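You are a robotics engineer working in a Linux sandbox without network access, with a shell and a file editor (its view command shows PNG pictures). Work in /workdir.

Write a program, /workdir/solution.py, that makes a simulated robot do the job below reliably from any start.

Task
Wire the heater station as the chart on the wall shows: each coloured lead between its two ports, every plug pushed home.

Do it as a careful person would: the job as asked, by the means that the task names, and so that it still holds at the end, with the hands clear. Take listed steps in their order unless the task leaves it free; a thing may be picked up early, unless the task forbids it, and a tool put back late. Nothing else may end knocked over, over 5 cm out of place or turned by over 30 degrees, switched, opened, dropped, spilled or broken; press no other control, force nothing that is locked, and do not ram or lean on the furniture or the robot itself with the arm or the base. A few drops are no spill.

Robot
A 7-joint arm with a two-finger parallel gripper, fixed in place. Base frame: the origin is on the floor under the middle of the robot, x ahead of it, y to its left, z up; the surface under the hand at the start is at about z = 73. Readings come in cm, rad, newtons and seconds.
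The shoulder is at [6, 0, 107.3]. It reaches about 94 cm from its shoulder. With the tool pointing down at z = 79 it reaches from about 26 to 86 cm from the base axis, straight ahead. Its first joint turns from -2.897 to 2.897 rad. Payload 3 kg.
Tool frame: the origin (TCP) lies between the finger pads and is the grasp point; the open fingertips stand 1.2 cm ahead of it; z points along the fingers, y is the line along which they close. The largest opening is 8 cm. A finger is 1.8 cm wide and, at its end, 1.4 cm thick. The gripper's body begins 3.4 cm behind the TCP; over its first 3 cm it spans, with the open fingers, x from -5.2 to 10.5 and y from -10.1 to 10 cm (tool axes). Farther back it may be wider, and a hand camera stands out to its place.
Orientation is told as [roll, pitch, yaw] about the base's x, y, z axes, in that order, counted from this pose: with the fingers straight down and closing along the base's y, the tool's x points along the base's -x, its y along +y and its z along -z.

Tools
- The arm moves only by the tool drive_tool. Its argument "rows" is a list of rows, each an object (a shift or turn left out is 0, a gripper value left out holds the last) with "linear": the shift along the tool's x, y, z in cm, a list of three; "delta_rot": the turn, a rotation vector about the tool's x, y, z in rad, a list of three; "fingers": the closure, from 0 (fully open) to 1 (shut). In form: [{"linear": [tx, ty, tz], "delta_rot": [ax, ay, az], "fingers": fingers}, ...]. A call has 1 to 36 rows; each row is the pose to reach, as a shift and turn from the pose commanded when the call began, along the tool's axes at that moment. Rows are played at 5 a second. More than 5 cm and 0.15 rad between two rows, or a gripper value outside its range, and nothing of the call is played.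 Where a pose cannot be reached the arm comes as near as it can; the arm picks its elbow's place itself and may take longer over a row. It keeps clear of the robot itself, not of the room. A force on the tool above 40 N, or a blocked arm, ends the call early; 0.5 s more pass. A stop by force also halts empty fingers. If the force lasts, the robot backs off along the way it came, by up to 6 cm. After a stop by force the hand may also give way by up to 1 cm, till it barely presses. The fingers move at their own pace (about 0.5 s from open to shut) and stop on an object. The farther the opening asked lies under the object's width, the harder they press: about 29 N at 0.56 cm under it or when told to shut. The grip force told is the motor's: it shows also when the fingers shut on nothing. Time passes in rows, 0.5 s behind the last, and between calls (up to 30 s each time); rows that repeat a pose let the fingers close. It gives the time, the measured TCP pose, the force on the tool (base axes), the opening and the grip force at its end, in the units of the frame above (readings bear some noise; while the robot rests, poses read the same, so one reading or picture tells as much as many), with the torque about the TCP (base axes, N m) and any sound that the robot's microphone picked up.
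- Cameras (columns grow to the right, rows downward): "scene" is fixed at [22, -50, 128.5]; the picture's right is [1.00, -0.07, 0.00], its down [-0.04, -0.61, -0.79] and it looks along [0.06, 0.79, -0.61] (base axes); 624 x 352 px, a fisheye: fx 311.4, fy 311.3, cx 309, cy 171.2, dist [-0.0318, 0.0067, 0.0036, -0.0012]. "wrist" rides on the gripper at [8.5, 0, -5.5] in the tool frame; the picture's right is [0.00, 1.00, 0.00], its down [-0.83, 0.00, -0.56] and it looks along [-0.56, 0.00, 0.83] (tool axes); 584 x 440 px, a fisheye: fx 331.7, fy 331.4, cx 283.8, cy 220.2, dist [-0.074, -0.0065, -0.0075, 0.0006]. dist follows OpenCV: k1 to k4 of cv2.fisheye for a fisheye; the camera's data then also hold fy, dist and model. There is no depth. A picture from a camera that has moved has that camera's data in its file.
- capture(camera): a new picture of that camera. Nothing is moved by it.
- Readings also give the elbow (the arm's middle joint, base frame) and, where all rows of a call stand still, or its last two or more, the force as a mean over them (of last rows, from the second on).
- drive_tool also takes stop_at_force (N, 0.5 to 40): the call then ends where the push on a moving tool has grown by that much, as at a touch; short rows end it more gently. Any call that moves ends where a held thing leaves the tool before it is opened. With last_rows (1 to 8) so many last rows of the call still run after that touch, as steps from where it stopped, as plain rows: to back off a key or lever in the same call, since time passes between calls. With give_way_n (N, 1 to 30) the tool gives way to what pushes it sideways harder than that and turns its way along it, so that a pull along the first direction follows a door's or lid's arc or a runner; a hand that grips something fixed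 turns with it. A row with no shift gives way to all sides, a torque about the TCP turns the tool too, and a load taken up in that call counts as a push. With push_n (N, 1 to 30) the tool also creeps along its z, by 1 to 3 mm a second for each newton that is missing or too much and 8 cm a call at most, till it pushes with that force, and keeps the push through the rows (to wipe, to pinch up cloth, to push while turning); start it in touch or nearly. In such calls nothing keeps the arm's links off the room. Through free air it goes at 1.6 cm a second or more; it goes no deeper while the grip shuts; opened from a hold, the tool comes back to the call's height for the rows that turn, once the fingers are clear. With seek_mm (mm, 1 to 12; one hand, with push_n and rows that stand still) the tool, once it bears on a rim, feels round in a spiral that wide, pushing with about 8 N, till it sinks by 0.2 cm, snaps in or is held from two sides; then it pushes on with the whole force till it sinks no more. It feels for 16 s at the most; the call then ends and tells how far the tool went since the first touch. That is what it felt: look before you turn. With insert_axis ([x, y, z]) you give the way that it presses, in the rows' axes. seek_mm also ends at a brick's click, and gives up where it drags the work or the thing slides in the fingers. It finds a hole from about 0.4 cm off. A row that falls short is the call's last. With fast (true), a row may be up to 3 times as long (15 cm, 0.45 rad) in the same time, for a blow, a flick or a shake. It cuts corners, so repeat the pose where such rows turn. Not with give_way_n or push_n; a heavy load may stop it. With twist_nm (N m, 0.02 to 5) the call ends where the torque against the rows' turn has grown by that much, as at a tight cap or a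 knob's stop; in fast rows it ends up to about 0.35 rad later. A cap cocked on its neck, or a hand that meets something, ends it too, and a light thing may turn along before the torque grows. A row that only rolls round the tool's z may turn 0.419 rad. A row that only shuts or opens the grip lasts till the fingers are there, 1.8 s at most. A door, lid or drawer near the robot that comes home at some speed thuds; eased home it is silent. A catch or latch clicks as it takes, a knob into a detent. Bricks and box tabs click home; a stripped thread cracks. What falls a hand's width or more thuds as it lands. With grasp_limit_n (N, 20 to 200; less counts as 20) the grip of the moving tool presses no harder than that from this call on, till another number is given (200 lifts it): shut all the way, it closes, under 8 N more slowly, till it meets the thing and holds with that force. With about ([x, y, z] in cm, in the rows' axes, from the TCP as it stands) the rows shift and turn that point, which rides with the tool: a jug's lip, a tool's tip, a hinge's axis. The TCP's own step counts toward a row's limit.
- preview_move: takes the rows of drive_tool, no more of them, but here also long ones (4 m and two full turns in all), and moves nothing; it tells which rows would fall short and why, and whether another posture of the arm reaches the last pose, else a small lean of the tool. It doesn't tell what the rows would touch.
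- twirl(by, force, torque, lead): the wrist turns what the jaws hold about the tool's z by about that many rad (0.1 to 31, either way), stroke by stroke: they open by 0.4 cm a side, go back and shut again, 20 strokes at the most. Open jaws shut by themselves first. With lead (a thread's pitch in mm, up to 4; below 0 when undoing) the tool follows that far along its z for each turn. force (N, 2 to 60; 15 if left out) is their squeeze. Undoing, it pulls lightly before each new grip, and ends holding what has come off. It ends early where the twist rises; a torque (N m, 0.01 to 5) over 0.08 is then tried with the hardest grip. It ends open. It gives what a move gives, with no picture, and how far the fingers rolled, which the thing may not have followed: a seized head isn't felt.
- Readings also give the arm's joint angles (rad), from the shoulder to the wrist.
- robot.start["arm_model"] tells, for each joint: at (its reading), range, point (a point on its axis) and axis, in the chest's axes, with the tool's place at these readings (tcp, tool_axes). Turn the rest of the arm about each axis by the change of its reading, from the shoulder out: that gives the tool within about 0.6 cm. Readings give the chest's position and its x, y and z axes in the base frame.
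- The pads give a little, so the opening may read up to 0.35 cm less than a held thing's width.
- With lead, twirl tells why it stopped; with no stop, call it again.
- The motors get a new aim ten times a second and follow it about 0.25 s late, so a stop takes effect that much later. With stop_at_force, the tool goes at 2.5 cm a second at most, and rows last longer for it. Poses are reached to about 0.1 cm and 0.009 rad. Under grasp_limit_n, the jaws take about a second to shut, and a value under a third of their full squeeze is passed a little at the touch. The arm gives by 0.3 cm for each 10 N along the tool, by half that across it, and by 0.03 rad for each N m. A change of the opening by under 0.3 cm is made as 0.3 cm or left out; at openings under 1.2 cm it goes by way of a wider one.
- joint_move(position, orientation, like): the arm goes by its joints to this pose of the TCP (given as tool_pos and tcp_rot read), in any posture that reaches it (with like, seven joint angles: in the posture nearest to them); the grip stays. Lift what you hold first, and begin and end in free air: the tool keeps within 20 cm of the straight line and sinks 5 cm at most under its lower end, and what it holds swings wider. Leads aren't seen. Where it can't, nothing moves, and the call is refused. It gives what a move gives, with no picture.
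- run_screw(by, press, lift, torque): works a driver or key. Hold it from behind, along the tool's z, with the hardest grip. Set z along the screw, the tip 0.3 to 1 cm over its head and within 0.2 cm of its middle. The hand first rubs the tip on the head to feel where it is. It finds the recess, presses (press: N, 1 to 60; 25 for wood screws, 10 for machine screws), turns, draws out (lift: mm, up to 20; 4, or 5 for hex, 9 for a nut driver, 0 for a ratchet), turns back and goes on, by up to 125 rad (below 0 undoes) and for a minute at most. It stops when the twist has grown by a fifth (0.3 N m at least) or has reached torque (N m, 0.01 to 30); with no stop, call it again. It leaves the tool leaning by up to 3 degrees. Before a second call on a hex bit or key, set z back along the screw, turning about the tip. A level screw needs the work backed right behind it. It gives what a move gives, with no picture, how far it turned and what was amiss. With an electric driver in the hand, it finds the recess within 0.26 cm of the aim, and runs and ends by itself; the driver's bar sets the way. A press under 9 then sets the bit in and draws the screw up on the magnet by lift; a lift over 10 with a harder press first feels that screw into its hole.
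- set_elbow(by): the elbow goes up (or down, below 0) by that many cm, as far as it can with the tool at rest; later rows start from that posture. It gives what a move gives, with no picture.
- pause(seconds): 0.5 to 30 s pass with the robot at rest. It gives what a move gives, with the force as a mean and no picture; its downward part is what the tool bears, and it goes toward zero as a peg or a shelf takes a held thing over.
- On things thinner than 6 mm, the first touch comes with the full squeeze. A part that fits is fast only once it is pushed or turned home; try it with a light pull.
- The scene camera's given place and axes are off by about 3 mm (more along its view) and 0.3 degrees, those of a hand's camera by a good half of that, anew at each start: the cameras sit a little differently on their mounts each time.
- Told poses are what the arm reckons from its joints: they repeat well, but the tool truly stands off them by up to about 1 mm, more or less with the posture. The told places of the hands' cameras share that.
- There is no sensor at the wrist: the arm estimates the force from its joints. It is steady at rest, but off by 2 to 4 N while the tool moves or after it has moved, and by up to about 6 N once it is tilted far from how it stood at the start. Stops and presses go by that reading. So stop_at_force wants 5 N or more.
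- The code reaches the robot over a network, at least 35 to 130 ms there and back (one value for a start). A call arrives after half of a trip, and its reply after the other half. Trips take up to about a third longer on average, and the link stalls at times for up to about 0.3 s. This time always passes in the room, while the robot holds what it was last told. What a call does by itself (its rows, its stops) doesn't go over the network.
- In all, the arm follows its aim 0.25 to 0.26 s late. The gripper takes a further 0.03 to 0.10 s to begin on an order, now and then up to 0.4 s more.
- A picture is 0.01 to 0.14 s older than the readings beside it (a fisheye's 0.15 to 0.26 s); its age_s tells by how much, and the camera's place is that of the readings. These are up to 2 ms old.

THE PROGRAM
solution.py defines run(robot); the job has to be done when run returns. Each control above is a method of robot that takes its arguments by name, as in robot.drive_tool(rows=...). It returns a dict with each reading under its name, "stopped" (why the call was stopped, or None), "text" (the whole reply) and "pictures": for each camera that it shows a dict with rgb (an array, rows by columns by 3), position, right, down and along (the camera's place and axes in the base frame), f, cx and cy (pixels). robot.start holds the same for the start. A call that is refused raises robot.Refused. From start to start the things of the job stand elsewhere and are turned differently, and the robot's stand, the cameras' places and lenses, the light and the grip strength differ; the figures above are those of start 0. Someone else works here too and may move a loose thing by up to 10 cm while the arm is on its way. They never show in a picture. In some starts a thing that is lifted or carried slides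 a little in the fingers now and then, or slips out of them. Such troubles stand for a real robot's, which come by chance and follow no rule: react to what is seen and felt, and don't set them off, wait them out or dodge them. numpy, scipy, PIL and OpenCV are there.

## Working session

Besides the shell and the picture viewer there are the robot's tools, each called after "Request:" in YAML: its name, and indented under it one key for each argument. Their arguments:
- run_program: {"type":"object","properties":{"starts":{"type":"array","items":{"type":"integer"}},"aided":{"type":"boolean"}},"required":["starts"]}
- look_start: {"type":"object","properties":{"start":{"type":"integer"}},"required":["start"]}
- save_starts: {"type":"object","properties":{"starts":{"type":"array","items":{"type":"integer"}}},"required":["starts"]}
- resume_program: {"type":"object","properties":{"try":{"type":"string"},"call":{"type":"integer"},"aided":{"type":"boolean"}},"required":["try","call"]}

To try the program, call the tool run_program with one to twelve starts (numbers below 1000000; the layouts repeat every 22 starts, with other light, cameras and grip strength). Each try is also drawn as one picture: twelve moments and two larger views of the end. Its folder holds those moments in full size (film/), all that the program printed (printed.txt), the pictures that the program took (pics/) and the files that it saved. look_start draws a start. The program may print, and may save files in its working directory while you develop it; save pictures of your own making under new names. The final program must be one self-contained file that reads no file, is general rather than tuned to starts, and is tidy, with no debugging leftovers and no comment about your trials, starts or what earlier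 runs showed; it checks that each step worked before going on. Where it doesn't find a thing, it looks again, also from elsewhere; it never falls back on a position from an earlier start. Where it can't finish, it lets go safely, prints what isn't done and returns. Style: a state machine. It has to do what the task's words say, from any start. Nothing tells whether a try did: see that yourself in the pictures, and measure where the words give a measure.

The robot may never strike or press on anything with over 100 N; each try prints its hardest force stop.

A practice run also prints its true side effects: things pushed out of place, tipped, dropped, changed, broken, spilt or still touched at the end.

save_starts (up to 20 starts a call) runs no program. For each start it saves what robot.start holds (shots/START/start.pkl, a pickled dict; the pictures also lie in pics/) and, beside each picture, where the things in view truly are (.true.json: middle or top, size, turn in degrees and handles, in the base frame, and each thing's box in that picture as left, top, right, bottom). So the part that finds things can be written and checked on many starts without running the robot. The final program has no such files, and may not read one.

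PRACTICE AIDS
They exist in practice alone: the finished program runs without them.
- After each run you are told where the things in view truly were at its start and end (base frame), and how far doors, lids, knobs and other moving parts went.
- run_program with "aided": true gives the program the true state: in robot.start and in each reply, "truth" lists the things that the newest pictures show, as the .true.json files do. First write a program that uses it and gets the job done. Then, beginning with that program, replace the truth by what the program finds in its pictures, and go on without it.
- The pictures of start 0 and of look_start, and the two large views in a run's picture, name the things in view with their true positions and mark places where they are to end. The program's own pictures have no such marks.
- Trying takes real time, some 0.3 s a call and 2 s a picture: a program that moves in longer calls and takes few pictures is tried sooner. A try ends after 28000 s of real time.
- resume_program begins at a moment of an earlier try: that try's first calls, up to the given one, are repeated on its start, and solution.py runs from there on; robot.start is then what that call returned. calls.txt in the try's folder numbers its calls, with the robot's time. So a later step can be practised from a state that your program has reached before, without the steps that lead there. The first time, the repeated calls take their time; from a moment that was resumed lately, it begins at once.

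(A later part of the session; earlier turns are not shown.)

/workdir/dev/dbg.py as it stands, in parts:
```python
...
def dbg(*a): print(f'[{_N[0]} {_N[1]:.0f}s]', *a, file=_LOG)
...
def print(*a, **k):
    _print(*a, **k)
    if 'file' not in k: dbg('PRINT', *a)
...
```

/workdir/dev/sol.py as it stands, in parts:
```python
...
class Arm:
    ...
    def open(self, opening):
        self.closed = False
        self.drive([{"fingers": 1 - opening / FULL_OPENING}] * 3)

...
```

```bash
cd /workdir/dev; sed -n 1,130p p1_vision.py
```

```text
"""Wire the heater station as the chart on the wall shows.

The hand camera finds the row of ports and reads the chart. Leads that lie in
front of the units are laid aside. Each lead is then lifted by one plug, laid
out so that its other plug lands on a free spot, and both plugs are pushed
home; the supply lead comes last. Lengths are in cm, angles in rad, forces in N.
"""
from collections import Counter
from contextlib import suppress
from dataclasses import dataclass, field, replace
from enum import Enum, auto
from itertools import product, takewhile

import cv2
import numpy as np
from scipy import ndimage, optimize
from scipy.spatial.transform import Rotation

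TABLE = 73.0
UP = np.array([0.0, 0.0, 1.0])

# Plugs: a strain relief, a coloured barrel and a pin, in that order.
BARREL = 3.0
RELIEF = 1.0
RELIEF_RADIUS = 0.42
RADIUS = {"red": 0.8, "blue": 0.8, "yellow": 0.65, "green": 0.65, "white": 0.7}
PIN = {"red": 3.0, "blue": 3.0, "yellow": 1.4, "green": 1.4, "white": 1.0}
COLOURS = tuple(RADIUS)
SUPPLY_COLOUR = "white"
# Share of red, green and blue above or below grey, with the bench taken as grey.
CHROMA = {"red": (0.239, -0.109, -0.129), "yellow": (0.146, 0.067, -0.211),
          "blue": (-0.145, -0.047, 0.194), "green": (-0.110, 0.173, -0.062)}
PORT_RADIUS = 1.25
PORT_COUNT = 2 * len(COLOURS)

# The hand camera's nominal place and axes (right, down, along) in the tool frame.
CAMERA_PLACE = np.array([8.5, 0.0, -5.45])
CAMERA_AXES = np.array([[0.0, 1.0, 0.0], [-0.8272, 0.0, -0.562], [-0.562, 0.0, 0.8272]])
FULL_OPENING = 8.0

# The arm and the hand.
DOWNWARD = np.diag([-1.0, 1.0, -1.0])
SHOULDER = np.array([6.0, 0.0, 107.3])
SWIVEL_MIDDLE, SWIVEL_RANGE = np.radians([45.0, 158.0])
WRIST_BACK, WRIST_ASIDE = 20.7, 8.8
EASY_STRETCH, MAX_STRETCH = 69.5, 71.2
EASY_POSTURE = np.array([0.0, 0.2, 0.0, 2.0, 0.0, 1.0, 0.0])
MAX_ROWS = 36
FINGER = 1.4
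# Outer points of the hand in the tool frame: fingers, body, its box, camera and wrist.
HAND = np.array([(-0.9, y, 1.2) for y in (-2.9, 0, 2.9)]
                + [(x, y, -3.4) for x in (-2.4, 2.4) for y in np.linspace(-10.1, 10.1, 9)]
                + [(-5.2, y, -4.7) for y in (-4, 0, 4)]
                + [(10.5, y, z) for y in (-4.5, 0, 4.5) for z in (-3.4, -8)] + [(6, 0, -21)])

# How leads are held. The fingers lean forward, with the camera looking along the plug.
TILT, MAX_TILT = np.radians([20.0, 25.5])
MAX_ROLL = 0.17
SURVEY_TILT = np.radians(-8.0)
PITCH_RANGE = np.radians([11.0, 32.0])
GRIP_OPENING = 2.8
NARROW_PLAY = 0.9
GRIP_SETBACK, CORD_SETBACK = 0.7, 0.2
PLUG_GRIP_HEIGHT = 1.58
CORD_GRIP_HEIGHT = 1.51
EMPTY_WIDTH = 0.1
HOVER = 12.0
CLEAR_HEIGHT = 14.0

# How leads hang, and the room that they are given on the bench.
CORD_RADIUS = 0.2
SPARE_LENGTH = 24.0
HANG_OFFSET = 9.0
MAX_LIFT = 59.0
LOOP_DEPTH = 16.0
FRONT_DEPTH = 24.0
EASY_DEPTH, WORK_DEPTH = 33.0, 43.0
BENCH_MARGIN = 26.0

GUARD = 10.0
RIM_FORCE = 8.0
SEAT_FORCE = 14.0
PUSH_FORCE = 30.0
SIDE_FORCE = 18.0
HOME_GAP = 0.1

# How much of a plug's outline has to show for a fit to count.
LYING_SHARE, HELD_SHARE, SEATED_SHARE = 0.4, 0.85, 0.55

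LOOK_OFFSETS = (0.0, 4.0, -4.0, 7.0)
MAX_SURVEYS = 90
MAX_IDLE_SURVEYS = 8
MAX_TROUBLES = 40


def direction(heading, pitch=0.0):
    """Unit vector(s) with this heading about z and this rise."""
    heading = np.asarray(heading, float)
    return np.stack([np.cos(heading) * np.cos(pitch), np.sin(heading) * np.cos(pitch),
                     np.sin(pitch) + 0 * heading], -1)


def wrap(angle):
    return (angle + np.pi) % (2 * np.pi) - np.pi


def ramp(value, low, high):
    return np.clip((value - low) / (high - low), 0, 1)


def distance(a, b):
    """Distance on the bench's plane."""
    return np.linalg.norm((np.asarray(a) - np.asarray(b))[..., :2], axis=-1)


def disc(diameter):
    size = int(diameter) | 1
    return cv2.getStructuringElement(cv2.MORPH_ELLIPSE, (size, size))


def sample(image, uv):
    """Bilinear values of a one-channel image at (column, row) places."""
    return ndimage.map_coordinates(image, [uv[..., 1], uv[..., 0]], order=1, mode="nearest")


def peaks(score, spacing, floor):
    """(row, column) of the local maxima above a floor, the highest first."""
    top = (score >= ndimage.maximum_filter(score, int(spacing) | 1)) & (score > floor)
    labels, count = ndimage.label(top)
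    spots = np.round(ndimage.center_of_mass(top, labels, range(1, count + 1))).astype(int)
```

```bash
cd /workdir; cat > dev/t19.py <<'E'
import re,glob,sys,numpy as np
from collections import defaultdict
G=defaultdict(list)
peak=defaultdict(list)
for d in sorted(glob.glob('/workdir/runs/022_*')):
    L=open(d+'/dbg.txt').read().split('\n')
    i=[k for k,l in enumerate(L) if 'SURVEY -> INSPECT' in l]
    seg=L[i[0]:]
    out=[]
    for l in seg[1:]:
        m=re.search(r'fit_seated_plug (\w+) gap (\S+) share (\S+)',l)
        if m: out.append(m.group(1)[0]+m.group(2))
        if 'INSPECT ->' in l: break
    print(d[-3:],' '.join(out))
    col=None
    for l in L:
        m=re.search(r'fit_held_plug (\w+)',l)
        if m: col=m.group(1)
        if 'PUSH -> ' in l:
            st=re.findall(r'(-?\d+\.\d+):(-?\d+)(\*?)',l)
            pre=[]
            for g,f,s in st[1:]:
                if s: 
                    if pre: peak[col].append((max(p[1] for p in pre),pre[-1][0],float(g)))
                    break
                pre.append((float(g),int(f)))
for c,v in peak.items():
    v=np.array(v); print(c,len(v),'peak before snap',np.sort(v[:,0])[-6:],'last gap before',np.percentile(v[:,1],[0,10,50,90,100]),'gap at snap',np.percentile(v[:,2],[0,50,100]))
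E
python dev/t19.py; cd dev; python summ.py 022 | grep -v '\*$' | grep -E "==|!|NOSNAP|STOP|thud" | cut -c1-260
```

```text
440 r-0.01 y0.03 y-0.00 r0.02 w0.00 b0.02 g0.01 g-0.00 b-0.01 w-0.01
463 r0.00 y0.04 y0.06 r0.02 w0.02 b0.00 g0.05 g0.03 b0.04 w0.02
486 r-0.04 y-0.03 y-0.01 r-0.09 w-0.03 b-0.01 g0.04 g-0.03 b-0.01 w-0.10
519 r-0.05 y-0.02 y-0.02 r0.00 w0.03 b0.01 g0.03 g0.01 b-0.01 w-0.00
542 r0.04 y0.00 y-0.01 r-0.02 w-0.03 b0.02 g-0.05 g-0.04 b-0.04 w-0.04
566 r-0.02 y-0.03 y-0.01 r-0.03 w-0.07 b-0.01 g-0.04 g-0.02 b0.02 w0.01
589 r-0.04 y-0.03 y0.03 r0.01 w0.01 b0.00 g0.03 g0.01 b-0.02 w0.06
612 r-0.04 y-0.02 y-0.01 r0.05 w-0.06 b-0.02 g0.01 g-0.04 b0.01 w-0.04
636 r0.02 y-0.01 y0.01 r0.03 w0.04 b-0.02 g-0.02 g0.01 b-0.02 w-0.02
659 r-0.00 y-0.02 y-0.03 r-0.01 w0.02 b-0.04 g0.02 g-0.04 b0.00 w0.16 w0.05 w0.12
670 r-0.03 y-0.05 y0.05 r0.05 w0.03 b-0.01 g0.01 g0.01 b-0.01 w-0.07
697 r0.04 y-0.00 y-0.01 r0.01 w0.04 b0.01 g0.07 g0.03 b-0.02 w-0.05
green 24 peak before snap [14. 14. 15. 15. 15. 15.] last gap before [0.06 0.07 0.23 0.44 0.5 ] gap at snap [-0.25  -0.085  0.2  ]
yellow 24 peak before snap [13. 14. 15. 15. 15. 16.] last gap before [0.09  0.166 0.345 0.517 0.71 ] gap at snap [-0.21  0.02  0.36]
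blue 24 peak before snap [17. 17. 17. 17. 18. 20.] last gap before [-0.14   0.073  0.23   0.287  0.3  ] gap at snap [-0.3  -0.03  0.05]
red 24 peak before snap [15. 15. 15. 15. 16. 16.] last gap before [0.    0.065 0.265 0.33  0.38 ] gap at snap [-0.29 -0.02  0.08]
white 24 peak before snap [14. 14. 14. 14. 15. 15.] last gap before [-0.05   0.052  0.35   0.414  0.46 ] gap at snap [-0.23 -0.02  0.14]
== 022_start440
683 white plug 40,6 h125 c0.0 >4 p18/20 F20* !746 All leads are wired as the chart shows. END 1307s
== 022_start463
829 white plug 46,2 h168 c0.1 >4 p20/20 F18* !893 All leads are wired as the chart shows. END 1617s
== 022_start486
736 white plug 50,0 h107 c0.0 >4 p20/20 F21* !803 All leads are wired as the chart shows. END 1397s
== 022_start519
699 white plug 49,1 h135 c0.0 >4 p21/21 F19* !761 All leads are wired as the chart shows. END 1312s
== 022_start542
713 white plug 46,-7 h112 c0.0 >4 p20/20 F18* !778 All leads are wired as the chart shows. END 1372s
== 022_start566
927 white plug 46,-1 h80 c0.0 >4 p20/20 F20* !992 All leads are wired as the chart shows. END 1810s
== 022_start589
679 white plug 44,-6 h117 c0.0 >4 p20/20 F15* !743 All leads are wired as the chart shows. END 1288s
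== 022_start612
742 white plug 40,-9 h125 c0.0 >4 p16/20 F14* !805 All leads are wired as the chart shows. END 1416s
== 022_start636
427 blue cord 40,-12 h96 c14.1 >aside !431 The blue lead is not as it was seen from above.
861 white plug 50,10 h107 c0.0 >4 p18/20 F17* !924 All leads are wired as the chart shows. END 1749s
== 022_start659
759 white plug 40,-9 h123 c0.0 >4 p18/20 F19* STOP@838 F34 NOSNAP F31 NOSNAP F30 NOSNAP !911 All leads are wired as the chart shows. END 1540s
== 022_start670
533 yellow plug 50,29 h173 c0.0 >1 p20/20 !559 The yellow plug sits badly in the fingers.
847 white plug 46,5 h82 c0.0 >4 p20/20 F20* !916 All leads are wired as the chart shows. END 1670s
== 022_start697
810 white plug 49,10 h108 c0.0 >4 p20/20 F15* !872 All leads are wired as the chart shows. END 1493s
```

```bash
cd /workdir; grep -h "heard: " runs/022_*/dbg.txt | grep -v "heard: None" | grep -v "heard: snap" | cut -c1-220; echo ---; grep -n "stopped: [^N]" runs/022_*/dbg.txt | cut -c1-260; echo ---; grep -n -B14 -A14 "did not enter" runs/022_start542/dbg.txt | cut -c1-220; echo; grep -n -B14 -A8 "sits badly" runs/022_start670/dbg.txt | cut -c1-220
```

```text
---
runs/022_start519/dbg.txt:81:[225 404s]     drive_tool stopped: stopped in row 3: it sank and bears again, or is held from two sides; the commanded pose is now the measured one heard: None [77.3, 17.87, 78.14] [-3.0, -0.9, 2.0] 1.15 [0.513, 0.902, -0.274, 1.63
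runs/022_start542/dbg.txt:183:[496 894s]     drive_tool stopped: stopped in row 3: it sank and bears again, or is held from two sides; the commanded pose is now the measured one heard: None [77.28, -19.04, 77.81] [-4.1, 0.1, 0.7] 1.21 [-0.531, 0.92, 0.265, 1.7
runs/022_start566/dbg.txt:76:[216 374s]     drive_tool stopped: stopped in row 3: it sank and bears again, or is held from two sides; the commanded pose is now the measured one heard: None [77.02, 17.99, 78.12] [-3.8, 0.4, -0.7] 1.16 [0.476, 0.887, -0.232, 1.6
runs/022_start659/dbg.txt:299:[838 1449s]     drive_tool stopped: stopped in row 4: the force on the tool passed its limit at 40 N (the readings are from after the stop); the commanded pose is now the measured one heard: None [77.53, -46.99, 77.92] [-4.1, 4.4,
runs/022_start697/dbg.txt:122:[339 608s]     drive_tool stopped: stopped in row 3: it sank and bears again, or is held from two sides; the commanded pose is now the measured one heard: None [77.17, 27.92, 78.11] [-4.4, -1.1, 1.3] 1.15 [0.532, 0.965, -0.178, 1.
---
170-[465 828s] SURVEY -> GRASP green plug fwd=True [ 69.71 -50.93  74.58] h -65 cost 2.6 o 2.8 port 6 cpu 1.0
171-[468 837s]     set_elbow stopped: None heard: None [69.76, -51.02, 86.58] [-0.7, -0.4, 1.9] 8.0 [-0.438, 0.962, -0.298, 1.304, 0.017, 0.515, 0.555]
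172-[469 838s]     pause stopped: None heard: None [69.75, -51.02, 86.57] [-0.7, -0.5, 1.9] 8.0 [-0.438, 0.962, -0.298, 1.304, 0.017, 0.515, 0.555]
173-[474 846s]     set_elbow stopped: None heard: None [69.68, -51.19, 78.05] [-0.2, -0.1, 2.6] 2.85 [-0.469, 1.134, -0.272, 1.216, 0.028, 0.421, 0.546]
174-[475 847s]     pause stopped: None heard: None [69.68, -51.19, 78.05] [-0.2, -0.2, 2.7] 2.85 [-0.469, 1.134, -0.272, 1.216, 0.028, 0.421, 0.546]
175-[476 847s]    fit_lying_plug green [ 70.11 -51.77  73.52] h -64 p -2.6 share 0.50 from [ 70.03 -51.78  73.65] -63
176-[483 857s]    sink_to 0.01 [ 69.82 -51.15  74.59] j [-0.485, 1.229, -0.264, 1.119, 0.037, 0.452, 0.557]
177-[484 859s] GRASP -> CARRY w 1.21 fz 0 1 1 2 1 1 cpu 0.5
178-[486 877s]     set_elbow stopped: None heard: None [70.69, -19.11, 83.02] [-0.7, -0.7, 3.3] 1.21 [-0.579, 0.651, 0.276, 1.96, -0.183, 0.223, -0.215]
179-[487 878s]     pause stopped: None heard: None [70.69, -19.11, 83.03] [-0.6, -0.6, 3.3] 1.21 [-0.579, 0.651, 0.276, 1.96, -0.183, 0.223, -0.215]
180-[487 878s] CARRY -> AIM  cpu 0.0
181-[489 882s]    fit_held_plug green centre [0.21 0.   0.98] exp [-0.2  -0.    1.25] pitch 33.7 exp 26.8 share 1.00
182-[491 884s] AIM -> PUSH  cpu 0.1
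183-[496 894s]     drive_tool stopped: stopped in row 3: it sank and bears again, or is held from two sides; the commanded pose is now the measured one heard: None [77.28, -19.04, 77.81] [-4.1, 0.1, 0.7] 1.21 [-0.531, 0.
184:[504 905s] PRINT The green plug did not enter its port.
185-[505 907s] PUSH -> AIM 1.93:0* 1.68:-0 1.43:1 1.42:12 0.66:9 0.65:15 0.57:21 0.52:24 0.53:25 0.48:27 0.45:29 0.42:31 lat [2.59 6.51] cpu 0.0
186-[507 909s]    fit_held_plug green centre [0.03 0.   0.87] exp [0.21 0.   0.98] pitch 26.3 exp 32.0 share 1.00
187-[509 911s] AIM -> PUSH  cpu 0.1
188-[518 924s]     drive_tool stopped: None heard: snap [78.0, -19.04, 78.04] [-12.2, -0.4, 2.9] 1.21 [-0.499, 0.92, 0.243, 1.667, -0.175, 0.143, -0.223]
189-[520 927s] PUSH -> RELEASE 1.90:0 1.59:-0 1.30:-0 1.01:1 0.85:5 0.54:4 0.43:9 0.30:14 -0.11:10* -0.11:20* -0.11:13* lat [2.15 3.4 ] cpu 0.0
190-[522 930s] RELEASE -> CHECK_PORT  cpu 0.0
191-[524 933s]     set_elbow stopped: None heard: None [76.24, -19.12, 86.02] [0.4, -0.4, 1.3] 2.81 [-0.527, 0.712, 0.271, 1.744, -0.148, 0.377, -0.216]
192-[525 934s]     pause stopped: None heard: None [76.24, -19.12, 86.02] [0.4, -0.5, 1.1] 2.81 [-0.527, 0.712, 0.271, 1.744, -0.148, 0.377, -0.216]
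193-[526 934s]    fit_seated_plug green gap -0.04 share 0.86
194-[526 934s] CHECK_PORT -> SURVEY  cpu 0.1
195-[528 936s]     set_elbow stopped: None heard: None [76.26, -19.09, 87.03] [0.6, -0.9, -1.0] 2.81 [-0.529, 0.693, 0.276, 1.745, -0.143, 0.393, -0.218]
196-[529 937s]     pause stopped: None heard: None [76.26, -19.09, 87.03] [0.7, -0.9, -0.9] 2.81 [-0.529, 0.693, 0.276, 1.745, -0.143, 0.393, -0.218]
197-[538 949s]    look_over_bench blue:(44 -47 h-112 s1.6),(44 -15 h118 s1.6) white:(52 -15 h-78 s1.6),(57 -14 h-67 s1.4)
198-[539 949s] SURVEY -> GRASP blue plug fwd=True [ 44.57 -46.42  74.58] h -112 cost 0.0 o 2.8 port 8 cpu 0.9

183-[522 978s] CHECK_PORT -> SURVEY  cpu 0.1
184-[532 991s]    look_over_bench red:(40 20 h123 s1.6),(71 -6 h-73 s1.2) yellow:(50 29 h173 s1.6) white:(38 16 h72 s1.6),(42 -34 h-95 s1.6)
185-[533 991s] SURVEY -> GRASP yellow plug fwd=True [50.38 29.03 74.58] h 173 cost 0.0 o 2.8 port 1 cpu 1.0
186-[537 1002s]     set_elbow stopped: None heard: None [50.32, 29.06, 86.62] [-0.6, -0.5, -0.8] 7.97 [0.274, 0.403, 0.257, 2.072, 0.136, 0.963, -2.592]
187-[538 1003s]     pause stopped: None heard: None [50.31, 29.06, 86.61] [-0.7, -0.5, -0.7] 7.97 [0.274, 0.403, 0.257, 2.072, 0.136, 0.963, -2.592]
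188-[543 1011s]     set_elbow stopped: None heard: None [50.31, 29.14, 78.06] [1.0, -0.5, 0.3] 2.78 [0.284, 0.586, 0.244, 2.056, 0.11, 0.798, -2.578]
189-[544 1012s]     pause stopped: None heard: None [50.31, 29.14, 78.06] [0.9, -0.5, 0.3] 2.78 [0.284, 0.586, 0.244, 2.056, 0.11, 0.798, -2.578]
190-[545 1012s]    fit_lying_plug yellow [49.85 29.31 73.62] h 171 p -0.7 share 0.70 from [49.65 29.22 73.65] 172
191-[552 1022s]    sink_to 0.01 [50.53 29.22 74.59] j [0.321, 0.665, 0.211, 2.032, 0.103, 0.73, -2.569]
192-[553 1024s] GRASP -> CARRY w 1.18 fz 0 -0 -1 -2 0 -0 cpu 0.5
193-[556 1038s]     set_elbow stopped: None heard: None [70.68, 27.88, 82.98] [0.0, 1.7, 2.5] 1.13 [0.456, 0.696, -0.054, 1.813, -0.3, 0.333, 0.682]
194-[557 1039s]     pause stopped: None heard: None [70.68, 27.88, 82.98] [0.0, 1.8, 2.5] 1.13 [0.456, 0.696, -0.056, 1.812, -0.3, 0.333, 0.682]
195-[557 1039s] CARRY -> AIM  cpu 0.0
196-[559 1042s]    fit_held_plug yellow centre [0.65 0.   0.63] exp [-0.33  0.    1.14] pitch 20.3 exp 20.3 share 1.00
197:[559 1042s] PRINT The yellow plug sits badly in the fingers.
198-[559 1042s] AIM -> RECOVER  cpu 0.1
199-[559 1042s] RECOVER -> LAY_ASIDE  cpu 0.0
200-[559 1042s]    landing [55.62 31.27] 149
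201-[565 1061s] LAY_ASIDE -> SURVEY  cpu 0.0
202-[567 1064s]     set_elbow stopped: None heard: None [55.53, 31.31, 87.01] [1.6, 2.2, 0.3] 7.96 [0.222, 0.496, 0.29, 1.934, 0.202, 0.925, -2.25]
203-[568 1065s]     pause stopped: None heard: None [55.52, 31.29, 86.97] [1.7, 2.0, 0.2] 7.96 [0.22, 0.497, 0.29, 1.934, 0.201, 0.925, -2.246]
204-[577 1080s]     set_elbow stopped: None heard: None [51.74, -35.43, 105.08] [-0.3, 0.1, 0.9] 7.96 [-0.016, 0.213, -0.663, 1.881, 0.051, 1.199, -0.695]
205-[578 1082s]     pause stopped: None heard: None [51.74, -35.43, 105.08] [-0.3, 0.2, 0.8] 7.96 [-0.016, 0.213, -0.663, 1.881, 0.051, 1.199, -0.695]
```

```bash
cd /workdir/dev; cat dbg.py; cat build.sh
```

```text
# ---- development tail
import pickle as _pk, time as _tm
np.set_printoptions(suppress=True, precision=2, linewidth=200)
_LOG = open('dbg.txt', 'w', buffering=1)
_N = [0, 0.0]
def dbg(*a): print(f'[{_N[0]} {_N[1]:.0f}s]', *a, file=_LOG)
_print = print
def print(*a, **k):
    _print(*a, **k)
    if 'file' not in k: dbg('PRINT', *a)
class _Spy:
    def __init__(s, r): s.r = r; s.start = r.start; s.Refused = r.Refused; s.log = []
    def __getattr__(s, name):
        def call(**kw):
            try: out = getattr(s.r, name)(**kw)
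            except s.Refused as e:
                dbg('   REFUSED', name, str(e)[:200]); raise
            _N[0] += 1; _N[1] = out.get('time', _N[1])
            keep = {k: v for k, v in out.items() if k != 'pictures'}
            keep['call'] = (name, kw); keep['n'] = _N[0]; s.log.append(keep)
            if name == 'preview_move':
                if 'fall short' in out['text']: dbg('   preview', out['text'][:260].replace('\n', ' '))
            elif name != 'capture':
                if out.get('stopped') or out.get('heard') or name != 'drive_tool' or 'seek_mm' in kw:
                    dbg('   ', name, 'stopped:', str(out.get('stopped'))[:200], 'heard:', out.get('heard'), out['tool_pos'], out['force'], out['grip_width'], out['joint angles'])
            return out
        return call
def _wrapf(name, show):
    f = globals()[name]
    def g(*a, **k):
        r = f(*a, **k); dbg('  ', name, show(r, a)); return r
    globals()[name] = g
_wrapf('fit_held_plug', lambda r, a: f'{a[1]} centre {r[0]} exp {a[2]} pitch {np.degrees(r[1]):.1f} exp {np.degrees(a[3]):.1f} share {r[2]:.2f}')
_wrapf('fit_seated_plug', lambda r, a: f'{a[1]} gap {r[0]:.2f} share {r[1]:.2f}')
_wrapf('fit_lying_plug', lambda r, a: f'{r[0].colour} {r[0].centre} h {np.degrees(r[0].heading):.0f} p {np.degrees(r[0].pitch):.1f} share {r[1]:.2f} from {a[1].centre} {np.degrees(a[1].heading):.0f}')
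_wrapf('locate_ports', lambda r, a: f'{r[0]}\n{np.array(r[1]).T}')
_wrapf('true_cord_point', lambda r, a: f'{a[2]} {r} shift {r - a[3]}')
_wrapf('find_foot_line', lambda r, a: r)
def _wrapm(cls, name, show):
    f = getattr(cls, name)
    def g(s, *a, **k):
        r = f(s, *a, **k); dbg('  ', name, show(s, r, a)); return r
    setattr(cls, name, g)
def _hs(h): return h and f'{h.colour} {"plug" if h.plug else "cord"} fwd={h.forward} {h.pose.place} h {np.degrees(wrap(h.pose.heading)):.0f} cost {h.cost:.1f} o {h.opening:.1f}'
_cov = Bench.covers
def _c2(s, a, b):
    r = _cov(s, a, b)
    if r: dbg('   covers', a, b)
    return r
Bench.covers = _c2
_wrapm(Bench, 'lane', lambda s, r, a: r[:, :2].ravel())
_wrapm(Bench, 'landing', lambda s, r, a: f'{r[0][:2]} {np.degrees(r[1]):.0f}')
_wrapm(Job, 'sink_to', lambda s, r, a: f'{r:.2f} {s.arm.place} j {s.arm.reading["joint angles"]}')
_wrapm(Job, 'look_over_bench', lambda s, r, a: ' '.join(f'{c}:' + ','.join(f'({p.centre[0]:.0f} {p.centre[1]:.0f} h{np.degrees(p.heading):.0f} s{p.score:.1f})' for p in ps) for c, ps in r.plugs.items() if s.station.open_ports(c)))
_nudge = Arm.nudge
_TR = []
def _n2(s, shift):
    f = _nudge(s, shift); _TR.append((s.place, f, s.clicked)); return f
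Arm.nudge = _n2
def _state(name):
    f = getattr(Job, name)
    def g(s):
        _TR.clear(); t = _tm.process_time(); r = f(s); extra = ''
        if name == 'survey' and r is State.GRASP: extra = f'{_hs(s.hold)} port {s.port}'
        if name == 'grasp': extra = f'w {s.arm.width} fz ' + ' '.join(f'{q[1][2] - _TR[0][1][2]:.0f}' for q in _TR)
        if name == 'calibrate': extra = f'{s.shift} {s.balance}'
        if name == 'push':
            off = s.gap() + s.arm.place[0]
            extra = ' '.join(f'{off - q[0][0]:.2f}:{(_TR[0][1] - q[1])[0]:.0f}{"*" * q[2]}' for q in _TR) + f' lat {(_TR[-2][1] - _TR[0][1])[1:]}'
        dbg(name.upper(), '->', r.name, extra, f'cpu {_tm.process_time() - t:.1f}')
        return r
    setattr(Job, name, g)
for _s in State:
    if _s is not State.DONE: _state(_s.name.lower())
def run(robot):
    spy = _Spy(robot); job = Job(spy)
    try: job.run()
    finally:
        st = job.station
        _pk.dump({'log': spy.log, 'shift': job.shift, 'balance': job.balance,
                  'station': st and (st.face.point, st.face.heading, st.ports, st.colours)}, open('log.pkl', 'wb'))
#!/bin/bash
cd /workdir/dev
cat p1_vision.py p2_job.py > sol.py
if [ "$1" = final ]; then cp sol.py ../solution.py; else cat sol.py dbg.py > ../solution.py; fi
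python -c "import sol" && python -m pyflakes sol.py 2>/dev/null; wc -l sol.py
```

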